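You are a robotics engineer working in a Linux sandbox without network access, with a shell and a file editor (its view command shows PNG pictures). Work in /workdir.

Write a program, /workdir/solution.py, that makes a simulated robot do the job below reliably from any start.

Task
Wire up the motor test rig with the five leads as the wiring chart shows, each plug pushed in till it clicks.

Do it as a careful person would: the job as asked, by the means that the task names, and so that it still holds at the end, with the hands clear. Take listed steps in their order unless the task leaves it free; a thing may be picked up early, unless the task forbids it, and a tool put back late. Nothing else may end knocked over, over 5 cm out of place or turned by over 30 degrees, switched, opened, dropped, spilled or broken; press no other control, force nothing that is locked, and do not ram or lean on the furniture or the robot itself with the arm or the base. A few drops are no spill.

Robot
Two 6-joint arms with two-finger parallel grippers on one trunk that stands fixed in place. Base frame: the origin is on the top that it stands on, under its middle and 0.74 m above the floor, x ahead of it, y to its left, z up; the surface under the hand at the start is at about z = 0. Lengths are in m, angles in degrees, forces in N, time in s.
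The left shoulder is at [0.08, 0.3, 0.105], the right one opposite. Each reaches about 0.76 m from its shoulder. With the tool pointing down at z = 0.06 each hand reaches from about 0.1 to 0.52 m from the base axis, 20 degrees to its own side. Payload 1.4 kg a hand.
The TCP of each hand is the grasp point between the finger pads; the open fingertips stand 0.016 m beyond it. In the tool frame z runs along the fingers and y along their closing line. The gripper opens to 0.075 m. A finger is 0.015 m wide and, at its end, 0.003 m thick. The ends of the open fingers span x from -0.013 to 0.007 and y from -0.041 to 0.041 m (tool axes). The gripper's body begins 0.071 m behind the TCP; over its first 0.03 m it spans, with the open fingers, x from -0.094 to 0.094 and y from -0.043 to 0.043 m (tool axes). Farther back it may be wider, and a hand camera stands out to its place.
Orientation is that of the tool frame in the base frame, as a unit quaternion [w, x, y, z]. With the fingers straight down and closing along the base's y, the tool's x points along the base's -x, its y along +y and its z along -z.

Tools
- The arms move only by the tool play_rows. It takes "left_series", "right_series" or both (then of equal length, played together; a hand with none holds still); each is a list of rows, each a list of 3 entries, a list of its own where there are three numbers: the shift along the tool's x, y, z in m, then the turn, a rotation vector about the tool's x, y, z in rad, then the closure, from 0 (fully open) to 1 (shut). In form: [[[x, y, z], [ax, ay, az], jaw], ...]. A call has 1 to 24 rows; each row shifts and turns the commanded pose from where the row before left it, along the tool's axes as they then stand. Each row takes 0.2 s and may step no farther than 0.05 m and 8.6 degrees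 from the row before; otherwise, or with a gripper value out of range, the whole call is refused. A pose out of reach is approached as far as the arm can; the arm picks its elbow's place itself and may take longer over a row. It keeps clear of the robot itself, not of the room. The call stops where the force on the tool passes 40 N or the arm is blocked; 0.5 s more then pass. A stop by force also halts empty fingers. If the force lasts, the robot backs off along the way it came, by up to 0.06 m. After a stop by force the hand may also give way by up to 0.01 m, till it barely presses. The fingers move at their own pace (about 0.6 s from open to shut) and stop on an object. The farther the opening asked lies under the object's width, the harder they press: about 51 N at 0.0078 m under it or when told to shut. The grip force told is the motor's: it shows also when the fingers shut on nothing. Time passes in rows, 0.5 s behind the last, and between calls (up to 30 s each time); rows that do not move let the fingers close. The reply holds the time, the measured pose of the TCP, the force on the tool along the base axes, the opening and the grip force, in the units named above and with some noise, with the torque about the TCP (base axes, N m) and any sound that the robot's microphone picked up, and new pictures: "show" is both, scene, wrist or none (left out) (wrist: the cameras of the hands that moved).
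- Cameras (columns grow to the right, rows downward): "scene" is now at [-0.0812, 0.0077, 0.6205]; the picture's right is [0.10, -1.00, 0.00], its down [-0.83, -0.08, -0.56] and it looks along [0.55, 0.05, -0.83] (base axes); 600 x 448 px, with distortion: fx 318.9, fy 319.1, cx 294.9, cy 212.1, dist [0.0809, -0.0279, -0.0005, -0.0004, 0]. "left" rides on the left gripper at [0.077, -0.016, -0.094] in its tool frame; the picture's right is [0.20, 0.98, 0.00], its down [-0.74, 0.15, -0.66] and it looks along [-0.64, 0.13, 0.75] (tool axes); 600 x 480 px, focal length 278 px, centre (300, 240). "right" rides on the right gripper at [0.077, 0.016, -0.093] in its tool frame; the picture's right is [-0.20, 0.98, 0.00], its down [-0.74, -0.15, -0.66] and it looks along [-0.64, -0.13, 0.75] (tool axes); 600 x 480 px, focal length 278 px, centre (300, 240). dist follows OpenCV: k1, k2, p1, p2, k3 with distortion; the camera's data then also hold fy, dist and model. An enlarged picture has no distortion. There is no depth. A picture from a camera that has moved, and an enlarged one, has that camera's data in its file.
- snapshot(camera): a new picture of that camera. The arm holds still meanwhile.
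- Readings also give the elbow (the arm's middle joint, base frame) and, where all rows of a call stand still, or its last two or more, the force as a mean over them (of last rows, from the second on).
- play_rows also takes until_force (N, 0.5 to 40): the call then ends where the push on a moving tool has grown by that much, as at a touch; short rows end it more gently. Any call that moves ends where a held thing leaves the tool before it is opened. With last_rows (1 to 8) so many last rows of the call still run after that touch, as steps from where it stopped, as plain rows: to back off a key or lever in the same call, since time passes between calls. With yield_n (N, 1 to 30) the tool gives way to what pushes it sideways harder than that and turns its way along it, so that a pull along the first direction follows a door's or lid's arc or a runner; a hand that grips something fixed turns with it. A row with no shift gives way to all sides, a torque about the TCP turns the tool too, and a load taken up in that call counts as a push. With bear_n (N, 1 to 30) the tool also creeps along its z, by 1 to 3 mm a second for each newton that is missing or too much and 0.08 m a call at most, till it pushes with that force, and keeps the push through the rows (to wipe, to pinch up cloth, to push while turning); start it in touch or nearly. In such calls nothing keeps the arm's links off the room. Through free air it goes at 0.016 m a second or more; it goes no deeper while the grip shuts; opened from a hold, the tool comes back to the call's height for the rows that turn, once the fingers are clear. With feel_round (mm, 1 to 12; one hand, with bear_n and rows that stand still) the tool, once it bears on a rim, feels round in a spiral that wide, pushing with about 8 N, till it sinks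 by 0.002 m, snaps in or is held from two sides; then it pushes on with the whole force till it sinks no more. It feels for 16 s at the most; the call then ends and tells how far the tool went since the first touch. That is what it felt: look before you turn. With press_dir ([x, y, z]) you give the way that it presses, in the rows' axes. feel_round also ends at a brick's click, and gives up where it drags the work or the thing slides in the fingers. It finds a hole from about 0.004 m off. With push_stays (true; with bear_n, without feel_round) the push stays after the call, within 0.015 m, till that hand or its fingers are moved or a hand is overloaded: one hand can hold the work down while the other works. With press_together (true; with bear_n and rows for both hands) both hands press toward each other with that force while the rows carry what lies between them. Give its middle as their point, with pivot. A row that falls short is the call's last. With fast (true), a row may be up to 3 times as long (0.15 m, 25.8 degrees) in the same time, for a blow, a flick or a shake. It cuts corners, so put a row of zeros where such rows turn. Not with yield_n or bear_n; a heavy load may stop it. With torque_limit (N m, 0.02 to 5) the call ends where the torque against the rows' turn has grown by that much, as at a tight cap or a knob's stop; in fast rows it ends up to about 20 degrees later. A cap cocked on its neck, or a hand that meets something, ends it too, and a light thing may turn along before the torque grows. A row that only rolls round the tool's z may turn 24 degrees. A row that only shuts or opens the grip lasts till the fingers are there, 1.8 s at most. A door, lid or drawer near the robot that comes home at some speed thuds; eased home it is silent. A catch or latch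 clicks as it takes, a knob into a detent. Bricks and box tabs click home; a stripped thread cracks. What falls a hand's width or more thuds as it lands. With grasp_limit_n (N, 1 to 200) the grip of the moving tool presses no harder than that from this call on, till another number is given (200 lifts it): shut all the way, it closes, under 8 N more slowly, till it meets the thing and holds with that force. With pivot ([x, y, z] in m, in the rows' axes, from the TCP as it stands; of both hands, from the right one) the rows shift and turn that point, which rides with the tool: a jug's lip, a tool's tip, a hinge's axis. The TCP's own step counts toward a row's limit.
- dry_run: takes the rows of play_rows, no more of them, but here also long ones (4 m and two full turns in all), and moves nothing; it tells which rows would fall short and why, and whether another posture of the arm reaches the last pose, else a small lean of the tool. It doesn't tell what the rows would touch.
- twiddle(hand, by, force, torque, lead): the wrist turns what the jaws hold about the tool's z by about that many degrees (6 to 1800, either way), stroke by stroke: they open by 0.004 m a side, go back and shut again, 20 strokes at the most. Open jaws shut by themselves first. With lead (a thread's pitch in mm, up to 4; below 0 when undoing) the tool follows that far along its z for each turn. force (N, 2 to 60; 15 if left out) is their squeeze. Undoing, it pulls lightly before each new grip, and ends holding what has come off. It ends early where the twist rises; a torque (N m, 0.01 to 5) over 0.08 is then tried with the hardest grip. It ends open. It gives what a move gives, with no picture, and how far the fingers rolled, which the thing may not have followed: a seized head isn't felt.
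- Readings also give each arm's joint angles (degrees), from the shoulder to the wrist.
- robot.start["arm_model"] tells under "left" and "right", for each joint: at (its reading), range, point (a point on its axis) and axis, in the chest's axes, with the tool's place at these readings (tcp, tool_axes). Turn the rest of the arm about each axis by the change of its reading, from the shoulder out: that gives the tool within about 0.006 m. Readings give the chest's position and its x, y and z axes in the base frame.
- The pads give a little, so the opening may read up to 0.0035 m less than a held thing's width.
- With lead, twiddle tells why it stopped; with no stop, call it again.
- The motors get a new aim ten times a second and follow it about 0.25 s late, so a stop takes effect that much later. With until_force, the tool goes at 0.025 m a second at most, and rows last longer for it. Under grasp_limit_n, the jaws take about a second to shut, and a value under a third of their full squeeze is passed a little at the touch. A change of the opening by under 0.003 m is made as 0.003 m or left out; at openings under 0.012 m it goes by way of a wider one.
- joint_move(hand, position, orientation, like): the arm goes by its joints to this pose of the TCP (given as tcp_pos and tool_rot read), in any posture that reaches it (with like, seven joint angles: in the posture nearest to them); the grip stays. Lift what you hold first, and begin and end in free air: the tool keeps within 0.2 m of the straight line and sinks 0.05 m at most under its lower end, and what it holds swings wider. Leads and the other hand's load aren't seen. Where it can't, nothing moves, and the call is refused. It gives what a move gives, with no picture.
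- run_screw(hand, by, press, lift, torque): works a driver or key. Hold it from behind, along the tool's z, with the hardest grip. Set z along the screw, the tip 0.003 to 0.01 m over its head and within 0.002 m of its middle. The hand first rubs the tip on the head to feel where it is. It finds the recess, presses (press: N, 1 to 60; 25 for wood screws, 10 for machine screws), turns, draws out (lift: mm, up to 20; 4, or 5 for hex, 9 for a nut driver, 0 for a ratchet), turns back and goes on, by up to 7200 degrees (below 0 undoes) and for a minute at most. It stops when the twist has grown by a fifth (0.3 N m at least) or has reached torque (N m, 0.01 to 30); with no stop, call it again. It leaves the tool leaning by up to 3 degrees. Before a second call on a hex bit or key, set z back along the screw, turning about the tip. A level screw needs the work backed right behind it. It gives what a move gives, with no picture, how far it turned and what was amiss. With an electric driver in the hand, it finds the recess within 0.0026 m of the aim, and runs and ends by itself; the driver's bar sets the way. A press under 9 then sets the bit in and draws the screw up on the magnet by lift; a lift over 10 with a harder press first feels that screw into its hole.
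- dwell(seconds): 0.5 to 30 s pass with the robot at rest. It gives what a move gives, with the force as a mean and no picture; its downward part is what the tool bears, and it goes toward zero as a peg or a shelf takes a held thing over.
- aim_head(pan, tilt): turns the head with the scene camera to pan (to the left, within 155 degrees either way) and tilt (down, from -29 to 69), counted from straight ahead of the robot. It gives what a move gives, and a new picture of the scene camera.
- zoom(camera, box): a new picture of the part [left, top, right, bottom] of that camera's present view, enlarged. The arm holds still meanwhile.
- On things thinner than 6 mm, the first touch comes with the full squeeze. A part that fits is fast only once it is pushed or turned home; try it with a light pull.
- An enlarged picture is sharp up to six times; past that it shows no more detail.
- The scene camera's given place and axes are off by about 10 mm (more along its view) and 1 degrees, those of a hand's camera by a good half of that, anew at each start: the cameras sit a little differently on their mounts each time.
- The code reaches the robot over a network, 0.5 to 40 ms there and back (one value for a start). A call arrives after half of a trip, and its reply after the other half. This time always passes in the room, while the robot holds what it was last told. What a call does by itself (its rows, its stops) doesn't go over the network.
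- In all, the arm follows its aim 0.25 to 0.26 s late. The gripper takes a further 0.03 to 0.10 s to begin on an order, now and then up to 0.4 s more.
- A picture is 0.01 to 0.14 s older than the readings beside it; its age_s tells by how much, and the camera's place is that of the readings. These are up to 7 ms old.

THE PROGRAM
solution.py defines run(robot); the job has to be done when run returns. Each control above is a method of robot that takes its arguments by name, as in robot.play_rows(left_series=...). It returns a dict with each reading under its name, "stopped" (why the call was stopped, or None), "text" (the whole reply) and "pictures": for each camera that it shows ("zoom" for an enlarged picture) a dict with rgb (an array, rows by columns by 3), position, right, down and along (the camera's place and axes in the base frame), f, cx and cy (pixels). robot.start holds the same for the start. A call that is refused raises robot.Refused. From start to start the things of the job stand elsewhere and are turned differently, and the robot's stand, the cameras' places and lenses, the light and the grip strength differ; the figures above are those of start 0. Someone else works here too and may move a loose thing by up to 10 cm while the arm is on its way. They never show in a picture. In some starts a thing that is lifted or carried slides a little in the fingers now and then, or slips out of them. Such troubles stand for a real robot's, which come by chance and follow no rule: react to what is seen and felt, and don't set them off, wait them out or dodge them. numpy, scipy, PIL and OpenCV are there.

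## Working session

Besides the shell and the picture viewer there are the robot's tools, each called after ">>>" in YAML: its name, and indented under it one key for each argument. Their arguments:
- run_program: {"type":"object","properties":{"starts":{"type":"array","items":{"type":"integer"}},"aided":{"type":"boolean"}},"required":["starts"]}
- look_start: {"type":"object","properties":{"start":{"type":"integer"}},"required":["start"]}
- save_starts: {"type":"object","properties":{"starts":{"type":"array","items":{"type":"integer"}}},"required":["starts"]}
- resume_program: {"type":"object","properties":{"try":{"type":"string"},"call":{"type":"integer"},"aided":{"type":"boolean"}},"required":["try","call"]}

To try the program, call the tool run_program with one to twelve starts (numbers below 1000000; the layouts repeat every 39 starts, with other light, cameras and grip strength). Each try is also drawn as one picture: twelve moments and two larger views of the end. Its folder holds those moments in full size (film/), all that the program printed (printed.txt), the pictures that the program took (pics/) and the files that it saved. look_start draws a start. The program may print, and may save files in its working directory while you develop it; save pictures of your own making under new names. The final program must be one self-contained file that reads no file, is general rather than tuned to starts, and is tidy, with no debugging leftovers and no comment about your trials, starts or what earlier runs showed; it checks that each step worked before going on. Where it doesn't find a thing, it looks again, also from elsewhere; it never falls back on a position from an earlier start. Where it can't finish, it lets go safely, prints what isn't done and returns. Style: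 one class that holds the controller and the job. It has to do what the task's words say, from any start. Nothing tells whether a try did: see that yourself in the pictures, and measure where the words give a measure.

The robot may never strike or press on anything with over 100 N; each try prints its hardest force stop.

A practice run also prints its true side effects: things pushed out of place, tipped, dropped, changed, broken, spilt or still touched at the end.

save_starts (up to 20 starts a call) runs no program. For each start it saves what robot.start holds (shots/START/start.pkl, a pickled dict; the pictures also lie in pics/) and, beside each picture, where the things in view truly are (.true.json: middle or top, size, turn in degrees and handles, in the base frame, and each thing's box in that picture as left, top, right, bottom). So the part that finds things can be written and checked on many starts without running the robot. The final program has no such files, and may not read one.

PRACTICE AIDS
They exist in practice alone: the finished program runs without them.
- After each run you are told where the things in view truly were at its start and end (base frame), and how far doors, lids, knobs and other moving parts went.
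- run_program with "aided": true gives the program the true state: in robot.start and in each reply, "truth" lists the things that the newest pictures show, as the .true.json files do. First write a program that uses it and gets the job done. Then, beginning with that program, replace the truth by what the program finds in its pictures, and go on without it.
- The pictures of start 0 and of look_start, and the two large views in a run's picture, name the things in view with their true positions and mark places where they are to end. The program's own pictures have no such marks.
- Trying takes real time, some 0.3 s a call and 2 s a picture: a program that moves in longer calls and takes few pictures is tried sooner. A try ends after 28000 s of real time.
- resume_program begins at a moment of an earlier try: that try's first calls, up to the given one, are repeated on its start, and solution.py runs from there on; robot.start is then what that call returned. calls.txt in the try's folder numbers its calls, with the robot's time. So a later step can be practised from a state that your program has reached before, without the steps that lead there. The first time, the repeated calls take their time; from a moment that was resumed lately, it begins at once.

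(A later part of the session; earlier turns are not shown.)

```bash
cd /workdir; cat part1.py
```

```text
"""Wires the motor test rig: finds each plug, takes it by its rear and pushes it straight into its socket."""
import itertools
from types import SimpleNamespace as Record

import cv2
import numpy as np
from scipy.optimize import least_squares
from scipy.spatial import cKDTree
from scipy.spatial.transform import Rotation

MM = 0.001
DEG = np.pi / 180
AHEAD, LEFT, UP = np.eye(3)

# Rig frame: origin on the bench under the tester's socket B, x into the boxes, y to the left, z up.
# Each socket has its y, and the colour of the lead that the wiring chart gives it.
SOCKETS = {
    "supply OUTPUT": (164.2 * MM, "yellow"),
    "tester POWER": (61 * MM, "yellow"),
    "tester A": (28 * MM, "blue"),
    "tester B": (0 * MM, "red"),
    "tester C": (-28 * MM, "orange"),
    "tester SENSOR": (-61 * MM, "white"),
    "motor SENSOR": (-152.9 * MM, "white"),
    "motor A": (-186.8 * MM, "blue"),
    "motor B": (-214.7 * MM, "red"),
    "motor C": (-242.7 * MM, "orange"),
}
# The order to wire in if nothing speaks against it, and how awkward it is to get each lead from under the others.
ORDER = ("blue", "white", "orange", "red", "yellow")
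AWKWARD = {"blue": 3.0, "white": 0.7, "orange": 0.8, "red": 1.2, "yellow": 1.0}
# The leads that lie where the others are to hang, and the ys of the patches of the bench that are searched for plugs.
INNER, PATCHES = ("white", "blue"), (-0.1, 0.08, -0.28, 0.26)
SOCKET_Z, LABEL_Z = 35.8 * MM, 51.1 * MM
BOXES = np.array([[(0, 135, 0), (62, 194, 63)], [(0, -82, 0), (62, 82, 63)], [(0, -260, 0), (62, -130, 59)]]) * MM
MOTOR = np.array([[(10, -171, 59), (52, -162, 105)], [(13, -245, 59), (50, -143, 101)]]) * MM
FOOT, RIM_WIDTH, TEXEL, TRAY_HEIGHT = 0.6 * MM, 0.7 * MM, 0.25 * MM, 30 * MM

# Plug frame: origin at the shoulder that meets the socket's face, x towards the nose, y across the wide side.
# Body and nose are (length, width, height); rim is the half size of the bright line round the plug's socket.
ROUND = Record(body=np.array([25.8, 12, 12]) * MM, nose=np.array([10, 5.4, 5.4]) * MM, rim=(3.55 * MM, 3.55 * MM))
POWER = Record(body=np.array([24, 18, 11]) * MM, nose=np.array([8, 13.5, 6]) * MM, rim=(7.8 * MM, 3.9 * MM))
SENSOR = Record(body=np.array([24, 15, 10]) * MM, nose=np.array([8, 9.8, 3.8]) * MM, rim=(5.95 * MM, 2.65 * MM))
MIDDLE = -13 * MM * AHEAD
PLUGS = {"yellow": POWER, "white": SENSOR, "blue": ROUND, "red": ROUND, "orange": ROUND}
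# Each colour's hue and its spread in degrees, and the saturation that it has at least.
HUES = {"yellow": (45, 8, 0.53), "orange": (16, 8, 0.46), "red": (-3, 8, 0.4), "blue": (-138, 15, 0.42),
        "brass": (40, 9, 0.56)}
WOOD = np.array([0.16, 0, -0.27])
# On wood, the blurred edge of a red thing looks orange, and that of a blue one white.
FRINGES = {"orange": "red", "white": "blue"}
# A cord's length, how far behind its plugs it bends round, and how high it lies.
CORD, BEND, CORD_Z = 325 * MM, 215 * MM, 3 * MM
# How far apart a lead's ends may be before one drags the other, and how near before they cross.
SPAN, ABREAST = 195 * MM, 35 * MM

# A finger is a fin whose front edge slopes forward, so a plug is held by its rear, with the hand leaning back.
# A grip tells where along the plug the fingers' heel goes, whether the hand faces its nose (1) or its cord, and the lean.
HEEL = np.array([7, 0, 16]) * MM
GRIPS = [Record(heel=heel * MM, way=way, tilt=tilt * DEG, on_cord=heel < -30)
         for heel, way in ((-24, 1), (-2, -1), (-13, 1), (-13, -1), (-50, 1), (-38, -1), (-68, 1), (-56, -1))
         for tilt in (30, 15, 0)]
REAR_GRIP = GRIPS[0]
FULL_OPENING, LEEWAY = 75 * MM, 13 * MM
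# A finger's outline in the tool's frame, as x, thickness and z.
FINGER = np.array([(7, 22, -71), (7, 7.5, -8), (7, 3, 16), (-4.5, 3, 16), (-21, 6, -1), (-39, 11, -19), (-52, 15, -31),
                   (-62, 18, -38), (-73, 22, -43)]) * MM

# The six joints among the seven readings, their stiffness (N m / rad) and the lag that their friction causes.
JOINTS = [0, 1, 3, 4, 5, 6]
STIFFNESS = np.array([80.0, 80, 80, 15, 15, 15])
LAG = np.array([0.35, 1.15, 0.9, 0.8, 0.7, 0.65]) * DEG
# How far the joints are kept from their limits, and the elbow from being straight.
RESERVE = np.array([3, 3, 12, 3, 3, 3]) * DEG
# The force (N) in each row of a push's strokes. A stroke eases off at its end, or the arm would count as blocked.
STROKES = [(6, 8, 11, 11), (13, 15, 17, 17, 17, 16)] + [(18, 20, *[peak] * 4, 19, 16) for peak in (22, 25, 28)]


class Setback(Exception):
    """A step did not work out; the job goes on from a fresh look."""


# Geometry

def pose(rot=np.eye(3), pos=(0, 0, 0)):
    out = np.eye(4)
    out[:3, :3], out[:3, 3] = rot, pos
    return out


def shift(pos):
    return pose(pos=pos)


def inverse(t):
    return pose(t[:3, :3].T, -t[:3, :3].T @ t[:3, 3])


def apply(t, points):
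    return np.asarray(points, float) @ t[:3, :3].T + t[:3, 3]


def turn(vector):
    return Rotation.from_rotvec(vector).as_matrix()


def turn_of(rot):
    return Rotation.from_matrix(rot).as_rotvec()


def unit(v):
    return v / np.maximum(np.linalg.norm(v, axis=-1, keepdims=True), 1e-12)


def ramp(x, low, high):
    return np.clip((x - low) / (high - low), 0, 1)


def nudged(start, pivot, delta):
    """A pose shifted and turned about a pivot, all given in its own axes."""
    rot = turn(delta[3:])
    return start @ pose(rot, pivot + delta[:3] - rot @ pivot)


def twist(start, end):
    return np.concatenate([end[:3, 3] - start[:3, 3], turn_of(end[:3, :3] @ start[:3, :3].T)])


def waypoints(start, ends, step, angle):
    """Poses along straight lines through some poses, no farther apart than a step and an angle."""
    for end in ends:
        change = twist(start, end)
        count = int(max(np.linalg.norm(change[:3]) / step, np.linalg.norm(change[3:]) / angle)) + 1
        for share in np.arange(1, count + 1) / count:
            yield pose(turn(share * change[3:]) @ start[:3, :3], start[:3, 3] + share * change[:3])
        start = end


def heading(t):
    return np.arctan2(t[1, 0], t[0, 0])


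def levelled(t):
    return pose(turn(heading(t) * UP), t[:3, 3])


def hand_pose(pos, yaw=0.0, tilt=0.0):
    """Fingers down, then swung forward by tilt, in a hand that faces along yaw."""
    return pose(turn(yaw * UP) @ turn(-tilt * LEFT) @ np.diag([-1.0, 1, -1]), pos)


def on_edge(plug):
    return abs(plug[2, 1]) > 0.7


def section(plug, colour):
    """A plug's width and height as it lies."""
    return PLUGS[colour].body[[2, 1] if on_edge(plug) else [1, 2]]


def grip_pose(plug, colour, grip=REAR_GRIP):
    """Where the tool has to be to hold a plug. It follows the plug's slope as far as the hand stays off the bench."""
    slope = 0.0 if grip.on_cord else np.arcsin(plug[2, 0])
    heel = apply(levelled(plug) @ pose(turn(-slope * LEFT)), (grip.heel, 0, -section(plug, colour)[1] / 2))
    tilt = np.clip(grip.tilt + grip.way * slope, 0, REAR_GRIP.tilt + 4 * DEG)
    return hand_pose(heel, heading(plug) + np.pi * (grip.way < 0), tilt) @ shift(-HEEL)


def seat_of(socket):
    return shift((0, SOCKETS[socket][0], SOCKET_Z))


def plug_for(socket):
    return PLUGS[SOCKETS[socket][1]]


def nose_of(colour):
    return PLUGS[colour].nose[0] * AHEAD


def hand_points(opening):
    """Points over the outside of the fingers and of the gripper's body, in the tool's frame."""
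    outline = np.vstack([np.linspace(a, b, 8) for a, b in zip(FINGER, FINGER[1:])])
    fingers = [outline * (1, side * outer, 1) + side * opening / 2 * LEFT for side in (-1, 1) for outer in (0, 1)]
    body = list(itertools.product(np.linspace(-94, 94, 17), np.linspace(-45, 45, 9), (-71, -101, -131)))
    return np.vstack([*fingers, np.array(body) * MM])


def clearance(points, boxes):
    """The least distance of points from boxes that are given by their lowest and highest corners."""
    apart = np.maximum(boxes[:, 0] - points[:, None], points[:, None] - boxes[:, 1])
    return (np.linalg.norm(np.maximum(apart, 0), axis=-1) + np.minimum(apart.max(-1), 0)).min()


# Arm kinematics

def make_chain(start, hand):
    model = start["arm_model"][hand]
    chest = pose(np.array(start["chest axes"]).T, start["chest position"])
    tool = pose(Rotation.from_matrix(np.array(model["tool_axes"]).T).as_matrix(), model["tcp"])
    low, high = np.array(model["range"])[JOINTS].T * DEG
    return Record(at=np.array(model["at"])[JOINTS] * DEG, low=low + RESERVE, high=high - RESERVE,
                  axes=unit(np.array(model["axis"])[JOINTS] @ chest[:3, :3].T),
                  points=apply(chest, np.array(model["point"])[JOINTS]), tool=chest @ tool)


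def forward(chain, joints):
    """The tool's pose and Jacobian at these joint angles."""
    link, axes, points = np.eye(4), [], []
    for axis, point, rot in zip(chain.axes, chain.points, turn(chain.axes * (joints - chain.at)[:, None])):
        axes.append(link[:3, :3] @ axis)
        points.append(apply(link, point))
        link = link @ pose(rot, point - rot @ point)
    tool = link @ chain.tool
    return tool, np.vstack([np.cross(axes, tool[:3, 3] - np.array(points)).T, np.transpose(axes)])


def joints_for(chain, tool, joints):
    """Joint angles near the given ones that reach a pose, and by how much they miss it."""
    for _ in range(30):
        now, jacobian = forward(chain, joints)
        miss = twist(now, tool)
        if abs(miss).max() < 1e-6:
            break
        step = np.linalg.solve(jacobian.T @ jacobian + 1e-6 * np.eye(6), jacobian.T @ miss)
        joints = joints + step * min(1, 0.4 / abs(step).max())
    return joints, np.linalg.norm(miss)


def joints_within(chain, tool, joints):
    """Joint angles within their range that reach a pose, or else its place with the hand turned as little as may be."""
    exact, miss = joints_for(chain, tool, joints)
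    if miss < 1e-4 and (chain.low < exact).all() and (exact < chain.high).all():
        return exact
    return least_squares(lambda angles: twist(forward(chain, angles)[0], tool) * np.repeat((1, 0.03), 3),
                         np.clip(joints, chain.low + 1e-6, chain.high - 1e-6), bounds=(chain.low, chain.high)).x


def slack(chain, tool):
    """How far (rad) the joints stay within their range at a pose."""
    joints, miss = joints_for(chain, tool, chain.at)
    return np.minimum(joints - chain.low, chain.high - joints).min() if miss < 1e-4 else -1.0


# Pictures

def find_white(bench):
    """The colour that grey would have in a camera's pictures, judged from a patch that mostly shows the bench."""
    level = np.log(cv2.blur(bench.astype(np.float32), (5, 5)).reshape(-1, 3) + 6)
    return np.exp(np.median(level - level[:, 1:2], 0) - WOOD + np.percentile(level[:, 0], 65))


def likeness(rgb, white, look):
    """How much (0 to 1) colours look like a lead's colour, like brass, like black rubber or like a finger."""
    red, green, blue = np.moveaxis((np.maximum(rgb, 0) + 4) / white, -1, 0)
    level = np.maximum(np.maximum(red, green), blue)
    chroma = (red - (green + blue) / 2 + 0.866j * (green - blue)) / level
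    if look == "white":
        return ramp(abs(chroma), 0.24, 0.13) * ramp(level, 0.42, 0.58)
    if look == "grey":
        return ramp(abs(chroma), 0.24, 0.13)
    if look == "rubber":
        return ramp(abs(chroma), 0.8, 0.5) * ramp(level, 0.6, 0.4)
    if look == "finger":
        return ramp(abs(chroma), 0.27, 0.16) * ramp(level, 0.9, 0.65)
    hue, spread, saturation = HUES[look]
    off = abs(np.angle(chroma * np.exp(-1j * hue * DEG), deg=True))
    return ramp(off, 1.7 * spread, spread) * ramp(abs(chroma), saturation - 0.14, saturation) * ramp(level, 0.1, 0.18)


def make_view(picture, white, correction=np.eye(4)):
    axes = Rotation.from_matrix(np.array([picture["right"], picture["down"], picture["along"]]).T).as_matrix()
    rgb = picture["rgb"].astype(np.float32)
    camera = pose(axes, picture["position"]) @ correction
    return Record(rgb=rgb, soft=cv2.GaussianBlur(rgb, (0, 0), 0.7), pale=rgb.min(2), white=white,
                  f=picture["f"], centre=np.array([picture["cx"], picture["cy"]]) - 0.5,
                  camera=camera, to_camera=inverse(camera))


def project(view, points):
    return points[..., :2] / np.maximum(points[..., 2:], 0.01) * view.f + view.centre


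def pixels(view, frame, points):
    """Where points, given in a frame, show in a view."""
    return project(view, apply(view.to_camera @ frame, points))


def in_picture(view, uv, margin=0.0):
    height, width = view.rgb.shape[:2]
    return (uv >= margin).all(-1) & (uv <= np.array([width, height]) - 1 - margin).all(-1)


def sample(image, uv):
    uv = np.clip(uv, -2000, 4000).astype(np.float32)
    return cv2.remap(image, uv[..., 0], uv[..., 1], cv2.INTER_LINEAR, borderMode=cv2.BORDER_REPLICATE)


def best_peak(response, offsets):
    """Place (between samples) and height of each row's highest response."""
    rows = np.arange(len(response))
    k = np.clip(response.argmax(1), 1, response.shape[1] - 2)
    a, b, c = response[rows, k - 1], response[rows, k], response[rows, k + 1]
    between = np.clip(0.5 * (a - c) / np.minimum(a - 2 * b + c, -1e-6), -1, 1)
    return offsets[k] + between * (offsets[1] - offsets[0]), np.where((b >= a) & (b >= c), b, 0.0)


def point_marks(view, points, found, weight, owner):
    """Marks that tie model points to pixels in both directions."""
    return Record(view=view, points=np.repeat(points, 2, 0), normals=np.tile(np.eye(2), (len(points), 1)),
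                  found=np.repeat(found, 2, 0), weight=np.repeat(weight, 2), owner=np.repeat(owner, 2))


def solve_pose(marks, start, pivot, sigma, delta, tolerance):
    """Robust least squares for a small change of a pose, held back by a prior."""
    for _ in range(4):
        normal = np.diag(1 / sigma ** 2)
        rhs = -delta / sigma ** 2
        now = nudged(start, pivot, delta)
        for m in marks:
            seen = m.view.to_camera @ now
            cam = apply(seen, m.points)
            m.miss = ((m.found - project(m.view, cam)) * m.normals).sum(1)
            depth = cam[:, 2:]
            grad = np.hstack([m.normals, -(m.normals * cam[:, :2] / depth).sum(1, keepdims=True)])
            grad = grad * m.view.f / depth @ seen[:3, :3]
            jacobian = np.hstack([grad @ turn(delta[3:]).T, np.cross(m.points - pivot, grad)])
            weight = m.weight / (1 + (m.miss / tolerance) ** 2) ** 2
            normal += jacobian.T @ (jacobian * weight[:, None])
            rhs += jacobian.T @ (weight * m.miss)
        delta = delta + np.linalg.solve(normal, rhs)
    return delta


# Finding the rig

def on_face(y, z):
    y, z = np.broadcast_arrays(y, z)
    return np.stack([0 * y, y, z], -1)


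def face_patch(view, rig, y, z, half, step=TEXEL):
    """The boxes' front plane round (y, z) as seen square-on, and whether each texel is in the picture."""
    ys, zs = (np.arange(-round(h / step), round(h / step) + 1) * step for h in half)
    uv = pixels(view, rig, on_face(y + ys, z + zs[:, None]))
    return sample(view.pale, uv), in_picture(view, uv, 2)
< truncated lines 347-648 >
... agree=0.0, marks=None)
        delta = solve_pose([marks], start, pivot, sigma, delta, max(0.8, 0.4 * search * marks.scale))
    fits = (marks.weight > 0) & (abs(marks.miss) < max(1.0, 0.25 * MM * marks.scale))
    return Record(pose=nudged(start, pivot, delta), agree=fits.mean(), marks=marks)


def plug_probes(colour):
    """Points that show a lying plug's own colour, its dark boot, its cord, and the free bench around it."""
    (length, width, _), nose = PLUGS[colour].body, PLUGS[colour].nose
    xs = np.linspace(-length + 2.5 * MM, -1.5 * MM, 6)
    own = [(x, y * (width / 2 - 1.8 * MM)) for x in xs for y in (-1, 0, 1)]
    boot = [(-length - k * MM, 0) for k in (2.5, 4, 5.5)]
    cord = [(-length - k * MM, 0) for k in (14, 18, 22)]
    around = [(x, y * (width / 2 + 4.5 * MM)) for x in xs for y in (-1, 1)]
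    around += [(nose[0] + 7 * MM, y * 4 * MM) for y in (-1, 0, 1)]
    return (np.array(points) + [length / 2, 0] for points in (own, boot, cord, around))


def spot_plugs(view, rig, colour, centre, half):
    """Plugs of one colour that lie before, beside or between the boxes, within a window: (score, pose), best first."""
    length, _, height = PLUGS[colour].body
    xs, ys = (np.arange(c - half, c + half, MM) for c in centre[:2])
    x, y = np.meshgrid(xs, ys)
    cam = apply(view.to_camera @ rig, np.stack([x, y, 0 * x + height / 2], -1))
    uv = project(view, cam)
    beside = (y < -0.285) | (y > 0.215) | (abs(abs(y) - 0.108) < 0.02)
    seen = in_picture(view, uv) & (cam[..., 2] > 0.03) & ((x < -2 * MM) | beside)
    flat = sample(view.soft, uv)
    own, dark = (cv2.GaussianBlur((likeness(flat, view.white, look) * seen).astype(np.float32), (0, 0), 0.6)
                 for look in (colour, "rubber"))
    near = cv2.dilate(own, np.ones((7, 7)))
    rows, columns = np.nonzero(cv2.blur(own, (9, 9))[::2, ::2] > 0.6)
    if not len(rows):
        return []
    places = np.stack([columns, rows], 1)[:: len(rows) // 6000 + 1] * 2.0
    yaws = np.arange(36) * 10 * DEG
    scores = np.zeros((len(yaws), len(places)))
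    for k, yaw in enumerate(yaws):
        body, boot, cord, around = (places[:, None] + p @ turn(yaw * UP)[:2, :2].T / MM for p in plug_probes(colour))
        scores[k] = (sample(own, body).mean(1) - sample(own, around).mean(1) + 0.25 * (sample(near, cord).mean(1) - 0.6)
                     + (0.5 * sample(dark, boot) - 0.25 * sample(own, boot)).mean(1))
    found = []
    while len(found) < 5 and scores.max() > 0.45:
        k, i = np.unravel_index(scores.argmax(), scores.shape)
        middle = np.array([xs[0], ys[0], height / 2]) + np.append(places[i], 0) * MM
        rot = turn(yaws[k] * UP)
        found.append((scores[k, i], rig @ pose(rot, middle + rot[:, 0] * length / 2)))
        offset = (places - places[i]) * MM @ rot[:2, :2]
        scores[:, (abs(offset[:, 0]) < 0.8 * length) & (abs(offset[:, 1]) < 9 * MM)] = 0
    return found


def upright(plug, colour):
    """A plug's pose with its y level (a round one) or its z upward (a flat one), which looks the same."""
    if PLUGS[colour] is ROUND:
        across = unit(np.cross(UP, plug[:3, 0]))
        return pose(np.array([plug[:3, 0], across, np.cross(plug[:3, 0], across)]).T, plug[:3, 3])
    return plug if plug[2, 2] > 0 else plug @ pose(turn(np.pi * AHEAD))


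def toppled(plug, colour):
    """The pose of a flat plug after a quarter turn on the bench."""
    width, height = section(plug, colour)
    return shift((width - height) / 2 * UP) @ plug @ pose(turn(np.pi / 2 * AHEAD))


def fit_spot(view, spot, colour, sigma, searches):
    """Fits a plug that was spotted on the bench; a flat one may also stand on its edge."""
    fit = fit_plug(view, spot, colour, sigma, searches)
    if PLUGS[colour] is not ROUND and fit.agree < 0.9:
        other = fit_plug(view, toppled(spot, colour), colour, sigma, searches)
        fit = other if other.agree > fit.agree + 0.08 else fit
    return fit


def centred(view, plug, colour, reach):
    """A plug's pose, shifted across the line of sight to where the view shows its body and boot best."""
    depth = apply(view.to_camera @ plug, MIDDLE)[2]
    size = np.array(view.rgb.shape[1::-1]) // 4
    masks = {look: np.zeros(size[::-1], np.float32) for look in (colour, "rubber")}
    for vertices, look in plug_parts(colour):
        if look in masks:
            cv2.fillConvexPoly(masks[look], np.round(hull_of(view, plug, vertices).uv / 4).astype(np.int32), 1.0)
    masks[colour] *= 1 - masks["rubber"]
    masks[colour] -= 0.6 * cv2.dilate(masks[colour], np.ones((7, 7))) * (1 - masks[colour])
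    small, pad = cv2.resize(view.soft, size.tolist(), interpolation=cv2.INTER_AREA), int(reach * view.f / depth / 4) + 1
    score = sum(cv2.matchTemplate(np.pad(likeness(small, view.white, look).astype(np.float32), pad), mask, cv2.TM_CCORR)
                for look, mask in masks.items())
    offset = np.array(np.unravel_index(score.argmax(), score.shape))[::-1] - pad
    return shift(view.camera[:3, :2] @ offset * 4 * depth / view.f) @ plug


def best_fit(view, start, colour, sigma, reach=0.0):
    """Fits a plug from a few guesses round the expected pose, till one is well confirmed."""
    best = None
    for offset in np.array([(0, 0, 0), (3, 0, 1), (-3, 0, -1), (0, 0, 2), (0, 0, -2), (0, 2, 0), (0, -2, 0)]) * MM:
        for guess in [start, centred(view, start, colour, reach)] if reach else [start]:
            fit = fit_plug(view, guess @ shift(offset), colour, sigma, (2.5, 2, 1.5, 1, 0.7, 0.5))
            best = fit if best is None or fit.agree > best.agree else best
        if best.agree > 0.9:
            break
    return best


def loose_plugs(view, rig, colour, centre, half, least):
    """The plugs of one colour that lie within a window, if rated well enough: (rating, pose in the rig's frame)."""
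    found = []
    for score, spot in spot_plugs(view, rig, colour, centre, half):
        about = spot @ pose(turn(np.pi * UP), -PLUGS[colour].body[0] * AHEAD)
        fit = fit_spot(view, spot, colour, (3, 3, 2, 3, 3, 10), (3, 2, 1.5, 1))
        if 0.55 < fit.agree < 0.8:
            other = fit_spot(view, about, colour, (3, 3, 2, 3, 3, 10), (3, 2, 1.5, 1))
            fit = other if other.agree > fit.agree + 0.1 else fit
        if score + fit.agree > least:
            found.append((score + fit.agree, upright(inverse(rig) @ fit.pose, colour)))
    return found


def distinct(found, count):
    """The best few of some rated plugs, each taken once, from left to right."""
    plugs = []
    for _, plug in sorted(found, key=lambda f: -f[0]):
        if all(np.linalg.norm(apply(plug, MIDDLE) - apply(other, MIDDLE)) > 0.011 for other in plugs):
            plugs.append(plug)
    return sorted(plugs[:count], key=lambda plug: -apply(plug, -0.04 * AHEAD)[1])


def hanging_height(x):
    """How high a cord is that hangs from a socket and slopes down to the bench."""
    return CORD_Z + (SOCKET_Z - CORD_Z) * ramp(x, -0.16, -0.04)


def trace_lead(views, rig, colour, hanging):
    """The points before the boxes where a lead shows. Broad things of its colour, such as an arm, are left out."""
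    x, y = np.meshgrid(np.arange(-0.33, -0.03 if hanging else -0.006, MM), np.arange(-0.45, 0.42, MM))
    points = np.stack([x, y, hanging_height(x) if hanging else 0 * x + CORD_Z], -1)
    votes = np.zeros(x.shape)
    for view in views:
        uv = pixels(view, rig, points)
        flat = sample(view.soft, uv)
        own = likeness(flat, view.white, colour)
        if colour in FRINGES:
            own *= 1 - cv2.dilate(likeness(flat, view.white, FRINGES[colour]), np.ones((7, 7)))
        votes += (own - 0.6) * in_picture(view, uv)
    mask = cv2.morphologyEx((votes > 0).astype(np.uint8), cv2.MORPH_OPEN, np.ones((3, 3)))
    mask[cv2.dilate(cv2.erode(mask, np.ones((29, 29))), np.ones((61, 61))) > 0] = 0
    _, regions, stats, _ = cv2.connectedComponentsWithStats(mask)
    return points[::2, ::2][((mask > 0) & (stats[regions, cv2.CC_STAT_AREA] > 70))[::2, ::2]]


def pieces_of(view, colour, other):
    """The pixels of each stretch of a lead that shows in a close view, told apart from another lead."""
    mask = likeness(view.soft, view.white, colour) > np.maximum(likeness(view.soft, view.white, other), 0.5)
    count, regions, stats, _ = cv2.connectedComponentsWithStats(
        cv2.morphologyEx(mask.astype(np.uint8), cv2.MORPH_OPEN, np.ones((4, 4))))
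    return [np.argwhere(regions == k)[:, ::-1] for k in range(1, count) if stats[k, cv2.CC_STAT_AREA] > 120]


def underpasses(view, rig, colour, other):
    """The points of the bench where a close view shows the cord of one colour cut in two by that of another."""
    cover = cKDTree(np.vstack([(-99, -99), *pieces_of(view, other, colour)]))
    camera, found = inverse(rig) @ view.camera, []
    for first, second in itertools.combinations(pieces_of(view, colour, other), 2):
        gaps, nearest = cKDTree(second).query(first)
        line = np.linspace(first[gaps.argmin()], second[nearest[gaps.argmin()]], 11)
        if gaps.min() < 60 and (cover.query(line)[0] < 3).mean() > 0.6:
            ray = camera[:3, :3] @ np.append((line[5] - view.centre) / view.f, 1)
            found.append(camera[:3, 3] + ray * (CORD_Z - camera[2, 3]) / ray[2])
    return np.reshape(found, (-1, 3))


def find_clutter(views, rig):
    """Boxes round the broad red things beside the rig, such as the scrap tray."""
    x, y = np.meshgrid(np.arange(-0.3, 0.2, 2 * MM), np.arange(-0.65, 0.55, 2 * MM))
    mask = np.zeros(x.shape, np.uint8)
    for view in views:
        uv = pixels(view, rig, np.stack([x, y, 0 * x + TRAY_HEIGHT], -1))
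        mask |= (likeness(sample(view.soft, uv), view.white, "red") > 0.4) & in_picture(view, uv) & (abs(y + 0.03) > 0.26)
    count, regions = cv2.connectedComponents(cv2.morphologyEx(mask, cv2.MORPH_OPEN, np.ones((14, 14))))
    return [[(x[at].min(), y[at].min(), 0), (x[at].max(), y[at].max(), TRAY_HEIGHT)]
            for at in (regions == k for k in range(1, count))]


def shows_plug(view, plug, colour):
    """Whether a view has a plug's colour where that plug would be."""
    x, y = np.meshgrid(np.arange(-21, -2, 2) * MM, np.array([-4, 0, 4]) * MM)
    uv = pixels(view, plug, np.stack([x, y, 0 * x], -1))
    return (likeness(sample(view.soft, uv), view.white, colour) * in_picture(view, uv)).mean() > 0.3


def shows_rim(view, rig, socket):
    """Whether a view shows the rim of a round socket, which a plug would hide."""
    marks = plug_for(socket) is ROUND and edge_marks(view, rig, [socket], MM)
    return bool(marks) and (marks.weight[marks.owner == socket] > 0).sum() > 17


def find_fingertips(views):
    """Pixels of the two fingers' ends, from views that share the hand's camera but not the background."""
    view, tips = views[0], []
    mask = np.min([likeness(v.soft, v.white, "finger") for v in views], 0) > 0.5
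    _, regions = cv2.connectedComponents(cv2.morphologyEx(mask.astype(np.uint8), cv2.MORPH_OPEN, np.ones((3, 3))))
    for side in (-1, 1):
        heel = HEEL + side * (view.opening / 2 + 1.5 * MM) * LEFT
        tip, root = pixels(view, view.tool, [heel, heel + np.array([-4, side * 3, -35]) * MM])
        way = unit(tip - root)
        near = np.argwhere(regions > 0)[:, ::-1]
        near = near[(abs((near - tip) @ [way[1], -way[0]]) < 0.2 * view.f) & (abs((near - tip) @ way) < 0.18 * view.f)]
        if len(near) < 300:
            return None
        owners = regions[near[:, 1], near[:, 0]]
        near = near[owners == np.bincount(owners).argmax()]
        height = near @ way
        tips.append(near[height > height.max() - 3].mean(0) + way)
    return np.array(tips)


# Keeping cords and plugs out of each other's way, all seen from above in the rig's frame

def along(plug, xs):
    """Points on the axis of a plug, or of each of many."""
    return plug[..., None, :2, 3] + np.array(xs)[:, None] * plug[..., None, :2, 0]


def sockets_of(colour):
    return [socket for socket in SOCKETS if SOCKETS[socket][1] == colour]


def stub_of(socket, length=52 * MM):
    """Points along a seated plug and the straight start of its cord."""
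    x = np.arange(-length, 0, 2 * MM)
    return np.stack([x, 0 * x + SOCKETS[socket][0], hanging_height(x)], 1)


def wired_course(colour):
    """Where a lead hangs once both its plugs are in: in a V between far sockets, in a U between near ones."""
    left, right = (SOCKETS[socket][0] for socket in sockets_of(colour))
    u = np.linspace(-1, 1, 160)
    x = -0.05 - 0.41 * np.sqrt((CORD - 0.05) ** 2 - (left - right) ** 2) * (1 - abs(u) ** (1.5 if left - right > 0.15 else 5))
    loop = np.stack([x, (left + right) / 2 + u * (left - right) / 2, hanging_height(x)], 1)
    return np.vstack([loop, *map(stub_of, sockets_of(colour))])


def finger_gap(plug, colour, points, grip=REAR_GRIP):
    """How far points of cords stay from the fingers that come down to take a plug. Higher up, these are wider."""
    x, y, z = np.vstack([points, (1, 1, 0)]).astype(np.float32).T
    heel, axis = along(plug, [grip.heel]), grip.way * unit(plug[..., None, :2, 0])
    dx, dy = x - heel[..., 0], y - heel[..., 1]
    ahead, aside = dx * axis[..., 0] + dy * axis[..., 1], abs(dy * axis[..., 0] - dx * axis[..., 1])
    lengthwise = np.maximum(-ahead - 0.6 * z * np.tan(grip.tilt), ahead - 11 * MM - 0.6 * z * np.tan(45 * DEG - grip.tilt))
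    return np.maximum(lengthwise - 2 * MM, aside - (PLUGS[colour].body[1] + LEEWAY) / 2 - 3 * MM - 0.1 * z).min(-1)


def crowding(plug, colour, points, grip=REAR_GRIP):
    """How much (0 to 1) points of cords are in the way of taking a plug."""
    return ramp(finger_gap(plug, colour, points, grip), 4 * MM, -3 * MM)


def exposure(plug, end, other):
    """How likely (0 to 1) wiring another lead is to cover a plug, or to pin down a cord that has to swing over."""
    course = wired_course(other.colour)
    cord = cKDTree(course[:, :2]).query(along(plug, np.arange(-0.14, -0.03, 0.005)))[0].min(-1)
    return np.maximum(ramp(finger_gap(plug, end.lead.colour, course), 10 * MM, 0),
                      (1.0 if end.swapped else 0.2) * ramp(cord, 14 * MM, 4 * MM))


def settled(plug, socket):
    """Where its stiff cord pushes a lying plug when the lead's other one goes into a socket."""
    bend = apply(seat_of(socket), -BEND * AHEAD)
    x, y = (plug[:3, 3] - bend)[:2]
    rot = turn((np.arctan2(y, x) + 2.2 * np.sign(y) * max(0.175 - np.hypot(x, y), 0)) * UP)
    return pose(rot, bend + min(0.1 + 0.5 * np.hypot(x, y), 0.2) * rot[:, 0])


def strain(plug, other):
    """By how much two plugs of a lead are too far apart to leave each other lying."""
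    return np.maximum(np.linalg.norm(along(plug, [-0.09]) - along(other, [-0.09]), axis=-1)[..., 0] - SPAN, 0)


def crossing(plug, other, side):
    """By how much a plug fails to stay on its side (1 for left) of its lead's other one."""
    return np.maximum(ABREAST - side * (along(plug, [-0.02]) - along(other, [-0.02]))[..., 0, 1], 0)
```

```bash
cd /workdir; sed -n 345,650p part1.py
```

```text
    uv = pixels(view, rig, on_face(y + ys, z + zs[:, None]))
    return sample(view.pale, uv), in_picture(view, uv, 2)


def learn_labels(views, rig):
    """Cuts the lettering over each socket out of the views; a word is kept whole and in three parts."""
    labels = []
    for socket, (y, _) in SOCKETS.items():
        view = min(views, key=lambda v: np.linalg.norm(pixels(v, rig, on_face(y, LABEL_Z)) - (300, 224)))
        if plug_for(socket) is ROUND:
            cuts = [(y, (5.5 * MM, 5.5 * MM), True, True)]
        else:
            cuts = [(y, (13.5 * MM, 4.5 * MM), True, False)]
            cuts += [(y + k * 7.5 * MM, (4.5 * MM, 4 * MM), False, True) for k in (-1, 0, 1)]
        for at, half, coarse, fine in cuts:
            patch = cv2.GaussianBlur(face_patch(view, rig, at, LABEL_Z, half)[0], (0, 0), 0.8)
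            labels.append(Record(socket=socket, y=at, half=np.array(half), patch=patch, coarse=coarse, fine=fine))
    return labels


def match_label(view, rig, label, search):
    """How well a label matches at each offset within the search range."""
    patch, inside = face_patch(view, rig, label.y, LABEL_Z, label.half + search)
    if not inside.any():
        return None
    patch = cv2.GaussianBlur(patch, (0, 0), 1.5)
    size = label.patch.shape[::-1]
    spread = cv2.blur(patch ** 2, size) - cv2.blur(patch, size) ** 2
    valid = (cv2.blur(inside.astype(np.float32), size) > 0.99) & (spread > 25)
    a, b = size[1] // 2, size[0] // 2
    return cv2.matchTemplate(patch, label.patch, cv2.TM_CCOEFF_NORMED) * valid[a:-a, b:-b]


def peaks_of(score, least, size=21):
    rows, columns = np.nonzero((score > least) & (score == cv2.dilate(score, np.ones((size, size)))))
    return sorted(zip(score[rows, columns], rows, columns), reverse=True)


def landmark_candidates(view, rig, labels, rims, reach):
    """Spots on the front plane that look like a rim or a label: (model place, seen place, score), as y + iz."""
    found = []
    for label in labels:
        score = match_label(view, rig, label, reach) if label.coarse else None
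        for value, row, column in peaks_of(score, 0.55)[:3] if score is not None else ():
            at = complex(label.y, LABEL_Z)
            found.append((at, at + complex(column - len(score) // 2, row - len(score) // 2) * TEXEL, value))
    step, middle = 0.4 * MM, complex(-0.035, SOCKET_Z)
    flat, inside = face_patch(view, rig, middle.real, middle.imag, (0.225 + reach, reach + 6 * MM), step)
    flat = cv2.GaussianBlur(flat, (0, 0), 0.7)
    valid = inside & (cv2.blur(flat ** 2, (21, 15)) - cv2.blur(flat, (21, 15)) ** 2 > 9)
    for plug in (ROUND, POWER, SENSOR):
        a, b = plug.rim
        best = np.zeros_like(flat)
        for sy, sz in ((1, 1), (0.9, 0.86), (1.1, 1.14)):
            ny, nz = int((a + 3 * MM) / step), int((b + 2.6 * MM) / step)
            ty, tz = np.meshgrid(np.arange(-ny, ny + 1) * step / sy, np.arange(-nz, nz + 1) * step / sz)
            away = np.hypot(ty, tz) - a if plug is ROUND else np.maximum(abs(ty) - a, abs(tz) - b)
            template = np.exp(-0.5 * (away / (0.55 * MM)) ** 2) - 0.15 * (away < 0)
            score = cv2.matchTemplate(flat, template.astype(np.float32), cv2.TM_CCOEFF_NORMED)
            best = np.maximum(best, np.pad(score, ((nz, nz), (ny, ny))))
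        for value, row, column in peaks_of(best * valid, 0.5)[:10]:
            seen = middle + complex(column - flat.shape[1] // 2, row - flat.shape[0] // 2) * step
            places = [complex(SOCKETS[s][0], SOCKET_Z) for s in rims if plug_for(s) is plug]
            found += [(at, seen, value) for at in places if abs(at - seen) < 1.4 * reach]
    return found


def match_landmarks(view, rig, labels, rims, reach):
    """The largest set of landmark candidates that fit the rig's layout together, as marks."""
    found = landmark_candidates(view, rig, labels, rims, reach)
    if len(found) < 2:
        return None
    model, seen, score = (np.array(column) for column in zip(*found))
    best, chosen = 0.0, None
    for i, j in itertools.combinations(range(len(found)), 2):
        span = model[j] - model[i]
        if not 0 < abs(span) < 0.16:
            continue
        gain = (seen[j] - seen[i]) / span
        if not 0.8 < abs(gain) < 1.25 or abs(np.angle(gain)) > 10 * DEG:
            continue
        far = np.minimum(abs(model - model[i]), abs(model - model[j]))
        off = abs(seen[i] + gain * (model - model[i]) - seen) / np.minimum(2 * MM + 0.06 * far, 7 * MM)
        hit = off < 1
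        total = ((score - 0.3) * (1 - 0.3 * off ** 2))[hit].sum() - 0.15 * (abs(seen[i] - model[i]) / reach) ** 2
        if total > best:
            best, chosen = total, hit
    if chosen is None:
        return None
    points, spots = (on_face(c[chosen].real, c[chosen].imag) for c in (model, seen))
    return point_marks(view, points, pixels(view, rig, spots), np.ones(len(points)), np.zeros(len(points)))


def label_marks(view, rig, labels, search):
    """Measures the labels near where they are expected."""
    rows = []
    for label in labels:
        score = match_label(view, rig, label, search + 2 * TEXEL) if label.fine else None
        if score is None or score.max() < 0.7:
            continue
        row, column = np.unravel_index(score.argmax(), score.shape)
        offsets = (np.arange(len(score)) - len(score) // 2) * TEXEL
        (dy, dz), heights = best_peak(np.array([score[row], score[:, column]]), offsets)
        if heights.all():
            found = pixels(view, rig, on_face(label.y + dy, LABEL_Z + dz))
            rows.append((on_face(label.y, LABEL_Z), found, 2 + 14 * ramp(score.max(), 0.75, 0.92), label.socket))
    return point_marks(view, *(np.array(column) for column in zip(*rows))) if rows else None


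def rim_outline(plug):
    """Points along a socket's bright rim in the (y, z) plane, and the tangents there."""
    a, b = plug.rim
    if plug is ROUND:
        angle = np.arange(20) * np.pi / 10
        ring = np.stack([np.cos(angle), np.sin(angle)], 1)
        return a * ring, ring[:, ::-1] * [-1, 1]
    long = [(y, side * b) for side in (-1, 1) for y in np.linspace(-a + 1.5 * MM, a - 1.5 * MM, 6)]
    short = [(side * a, z) for side in (-1, 1) for z in np.linspace(-b + 1.5 * MM, b - 1.5 * MM, 4)]
    return np.array(long + short), np.array([(1.0, 0.0)] * len(long) + [(0.0, 1.0)] * len(short))


def edge_marks(view, rig, rims, search):
    """Measures the open sockets' rims and the boxes' lower edges near where they are expected."""
    points, tangents, owner = [], [], []
    for socket in rims:
        outline, tangent = rim_outline(plug_for(socket))
        points.append(on_face(*(outline + [SOCKETS[socket][0], SOCKET_Z]).T))
        tangents.append(on_face(*tangent.T))
        owner += [socket] * len(outline)
    for low, high in BOXES[:, :, 1]:
        ys = np.arange(low + 5 * MM, high - 5 * MM, 4 * MM)
        points.append(on_face(ys, FOOT) + FOOT * AHEAD)
        tangents.append(np.tile(LEFT, (len(ys), 1)))
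        owner += ["foot"] * len(ys)
    points, tangents, owner = np.vstack(points), np.vstack(tangents), np.array(owner)
    cam = apply(view.to_camera @ rig, points)
    uv = project(view, cam)
    keep = in_picture(view, uv, 5) & (cam[:, 2] > 0.04)
    if keep.sum() < 8:
        return None
    points, tangents, owner, cam, uv = (a[keep] for a in (points, tangents, owner, cam, uv))
    normals = unit(pixels(view, rig, points + MM * tangents) - uv)[:, ::-1] * [-1, 1]
    below = pixels(view, rig, points - MM * UP) - uv
    normals *= np.where((normals * below).sum(1) < 0, -1, 1)[:, None]
    scale = view.f / np.median(cam[:, 2])
    width = max(1.5, 0.9 * RIM_WIDTH * scale)
    offsets = np.linspace(-1, 1, 25) * max(search * scale, 1.5)
    line = uv[:, None] + offsets[:, None] * normals[:, None]
    pale = cv2.GaussianBlur(view.pale, (0, 0), 0.4 * width)
    red = cv2.GaussianBlur(np.log(view.rgb[..., 0] + 20), (0, 0), 0.8)
    middle, before, after = (sample(pale, line + k * width * normals[:, None]) for k in (0, -1, 1))
    ridge = np.where(middle > np.maximum(before, after), (middle - 0.5 * (before + after)) / (middle + 15), 0)
    step = sample(red, line + normals[:, None]) - sample(red, line - normals[:, None])
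    foot = owner == "foot"
    offset, strength = best_peak(np.where(foot[:, None], step, ridge), offsets)
    good = strength > np.where(foot, 0.12, 0.08)
    for socket in rims:
        good[owner == socket] &= good[owner == socket].sum() >= 11
    return Record(view=view, points=points, normals=normals, found=uv + offset[:, None] * normals,
                  weight=good * np.where(foot, 0.5, 3.0), owner=owner)


def refine_rig(views, start, labels, rims, pivot, sigma, delta):
    """The rig's pose from the edges and labels near a guess, with the rims and labels that confirm it."""
    for search, tolerance in ((3 * MM, 6), (1.5 * MM, 2), (1.2 * MM, 1), (0.8 * MM, 0.8)):
        rig = nudged(start, pivot, delta)
        edges = [m for m in (edge_marks(view, rig, rims, search) for view in views) if m]
        words = [m for m in (label_marks(view, rig, labels, search) for view in views) if m]
        delta = solve_pose(edges + words, start, pivot, sigma, delta, tolerance)
    good_rims = {s for m in edges for s in rims if ((m.owner == s) & (m.weight > 0) & (abs(m.miss) < 0.9)).sum() >= 12}
    good_labels = {str(s) for m in words for s in m.owner[::2][abs(m.miss).reshape(-1, 2).max(1) < 1.5]}
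    support = sum((m.weight * (abs(m.miss) < 1)).sum() for m in edges + words)
    return Record(pose=nudged(start, pivot, delta), rims=good_rims, labels=good_labels, support=support,
                  edges=edges, words=words)


def fit_rig(views, start, labels, rims, pivot, sigma, reach):
    """The better of two fits: from the expected pose, and from the landmarks found within reach of it."""
    delta = np.zeros(6)
    marks = [m for m in (match_landmarks(view, start, labels, rims, reach) for view in views) if m]
    for tolerance in (300, 10, 3):
        delta = solve_pose(marks, start, pivot, sigma, delta, tolerance)
    return max((refine_rig(views, start, labels, rims, pivot, sigma, guess) for guess in (delta, np.zeros(6))),
               key=lambda fit: fit.support)


# Finding plugs

def lathe(*rings):
    angle = np.arange(32) * np.pi / 16
    return np.vstack([np.stack([x + 0 * angle, r * np.cos(angle), r * np.sin(angle)], 1) for x, r in rings])


def block(back, front, width, height, radius=0.0):
    signs = np.array(list(itertools.product((-1, 1), repeat=3)))
    ways = unit(np.array(list(itertools.product((0, 1), repeat=3))[1:], float))
    corner = np.array([front - back, width, height]) / 2 - radius + radius * ways
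    return (signs[:, None] * corner).reshape(-1, 3) + [(front + back) / 2, 0, 0]


def plug_parts(colour):
    """Convex parts of a plug, from the cord to the nose, each with the look of its surface."""
    (length, width, height), nose = PLUGS[colour].body, PLUGS[colour].nose - 0.7 * MM * AHEAD
    end, root = (-length - 7.1 * MM, 3.22 * MM) if PLUGS[colour] is ROUND else (-length - 9.2 * MM, 3.41 * MM)
    parts = [(lathe((end - 12 * MM, 2.6 * MM), (end, 2.1 * MM)), "cord"),
             (lathe((end, 2.4 * MM), (-length, root)), "rubber")]
    if PLUGS[colour] is ROUND:
        radius, pin, chamfer = width / 2, nose[1] / 2, 1.5 * MM
        return parts + [(lathe((-length, radius - chamfer), (chamfer - length, radius)), "bevel"),
                        (lathe((chamfer - length, radius), (0, radius)), colour),
                        (lathe((0, pin), (nose[0] - MM, pin), (nose[0], pin - MM)), "brass")]
    ribs = [block(x - 0.45 * MM, x + 0.45 * MM, width + 0.26 * MM, height + 0.26 * MM)
            for x in np.array([2.45, 5.45, 8.45]) * MM - length]
    return parts + [(p, colour) for p in (block(-length, 0, width, height, 1.1 * MM), *ribs, block(0, *nose))]


def hull_of(view, frame, vertices):
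    uv = pixels(view, frame, vertices)
    order = cv2.convexHull(uv.astype(np.float32), returnPoints=False)[:, 0]
    order = order[np.linalg.norm(np.roll(uv[order], -1, 0) - uv[order], axis=1) > 1e-3]
    edges = np.roll(uv[order], -1, 0) - uv[order]
    normals = unit(edges[:, ::-1] * [1, -1])
    normals *= np.sign(((uv[order] - uv.mean(0)) * normals).sum())
    return Record(vertices=vertices[order], uv=uv[order], normals=normals, lengths=np.linalg.norm(edges, axis=1))


def outside(hull, uv):
    """Distance in pixels by which points lie outside a convex outline (below 0: inside)."""
    return (uv @ hull.normals.T - (hull.uv * hull.normals).sum(1)).max(-1)


def behind_fingers(view, points):
    """Which points (base frame) the fingers hide from the hand's camera, or all but hide."""
    eye, points = (apply(inverse(view.tool), p) for p in (view.camera[:3, 3], points))
    hidden = ((abs(points[:, 1]) > view.opening / 2 - 0.2 * MM) & (points[:, 0] < HEEL[0] + MM)
              & (points[:, 2] < HEEL[2] + MM) & (points[:, 0] - points[:, 2] > -22 * MM))
    for x in (HEEL[0], 0.0):
        at = eye + (points - eye) * np.minimum((x + 0.5 * MM - eye[0]) / (points[:, :1] - eye[0]), 1)
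        beside = abs(at[:, 1]) - view.opening / 2
        thick = 4 * MM + 0.25 * (HEEL[2] - at[:, 2])
        hidden |= (at[:, 0] < HEEL[0] + MM) & (at[:, 2] < HEEL[2] + MM) & (beside > -0.8 * MM) & (beside < thick)
    return hidden


def edge_gate(inner, outer, white, look, colour):
    """How well the colours on both sides of an edge suit the outline of a plug's part."""
    if look == "rubber":
        dark, light = ((side / white).max(-1) + 0.03 for side in (inner, outer))
        return ramp(light / dark, 1.1, 1.5) * ramp(dark, 0.65, 0.48)
    own, other = (likeness(side, white, colour if look == "bevel" else look) for side in (inner, outer))
    gate = np.maximum(ramp(own - other, 0.1, 0.5), ramp(own, 0.3, 0.7) * (0.5 if look == "bevel" else 0.15))
    if look == "white":
        gate = np.maximum(gate, 0.6 * ramp(likeness(inner, white, "grey") - likeness(outer, white, "grey"), 0.2, 0.6))
    return gate


def plug_marks(view, plug, colour, search):
    """Measures a plug's visible outline near where it is expected."""
    parts = plug_parts(colour)
    hulls = [hull_of(view, plug, vertices) for vertices, _ in parts]
    from_behind = (inverse(plug) @ view.camera)[0, 3] < -14 * MM
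    scale = view.f / max((view.to_camera @ plug)[2, 3], 0.03)
    spacing, gap = max(1.5, 0.7 * MM * scale), max(1.5, 0.35 * MM * scale)
    offsets = np.linspace(-1, 1, 25) * max(search * scale, 1.5)
    out = []
    for i, (hull, (_, look)) in enumerate(zip(hulls, parts)):
        if look == "cord":
            continue
        run = np.concatenate([[0], np.cumsum(hull.lengths)])
        at = np.arange(0.5 * spacing, run[-1], spacing)
        k = np.searchsorted(run, at, side="right") - 1
        share = ((at - run[k]) / hull.lengths[k])[:, None]
        points = hull.vertices[k] * (1 - share) + np.roll(hull.vertices, -1, 0)[k] * share
        uv, normals = pixels(view, plug, points), hull.normals[k]
        keep = in_picture(view, uv, 4)
        for j, (other, (_, other_look)) in enumerate(zip(hulls, parts)):
            if j != i and (other_look == look or (j < i) == from_behind):
                keep &= outside(other, uv + 0.5 * gap * normals) > (0 if other_look == look else 0.6 * gap)
        if hasattr(view, "tool"):
            keep &= ~behind_fingers(view, apply(plug, points))
        if not keep.any():
            continue
        points, uv, normals = points[keep], uv[keep], normals[keep]
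        line = uv[:, None] + offsets[:, None] * normals[:, None]
        aside = normals[:, None]
        change = np.linalg.norm(sample(view.soft, line + aside) - sample(view.soft, line - aside), axis=-1)
        gate = edge_gate(*(sample(view.soft, line + k * gap * aside) for k in (-1, 1)), view.white, look, colour)
        offset, strength = best_peak(change * gate * (1 - 0.3 * (offsets / offsets[-1]) ** 2), offsets)
        weight = (strength > 2.5) * (0.5 if look == "brass" else 1.0)
        out.append((points, normals, uv + offset[:, None] * normals, weight))
    if not out:
        return None
    points, normals, found, weight = (np.concatenate(column) for column in zip(*out))
    return Record(view=view, points=points, normals=normals, found=found, weight=weight, scale=scale)


def fit_plug(view, start, colour, sigma, searches):
    """Refines a plug's pose, and tells what share of its outline is confirmed."""
    pivot, delta = MIDDLE, np.zeros(6)
    sigma = np.array(sigma) * [MM, MM, MM, 1e-4 if PLUGS[colour] is ROUND else DEG, DEG, DEG]
    for search in np.array(searches) * MM:
        marks = plug_marks(view, nudged(start, pivot, delta), colour, search)
        if marks is None or len(marks.points) < 20:
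            return Record(pose=start, agree=0.0, marks=None)
        delta = solve_pose([marks], start, pivot, sigma, delta, max(0.8, 0.4 * search * marks.scale))
    fits = (marks.weight > 0) & (abs(marks.miss) < max(1.0, 0.25 * MM * marks.scale))
```

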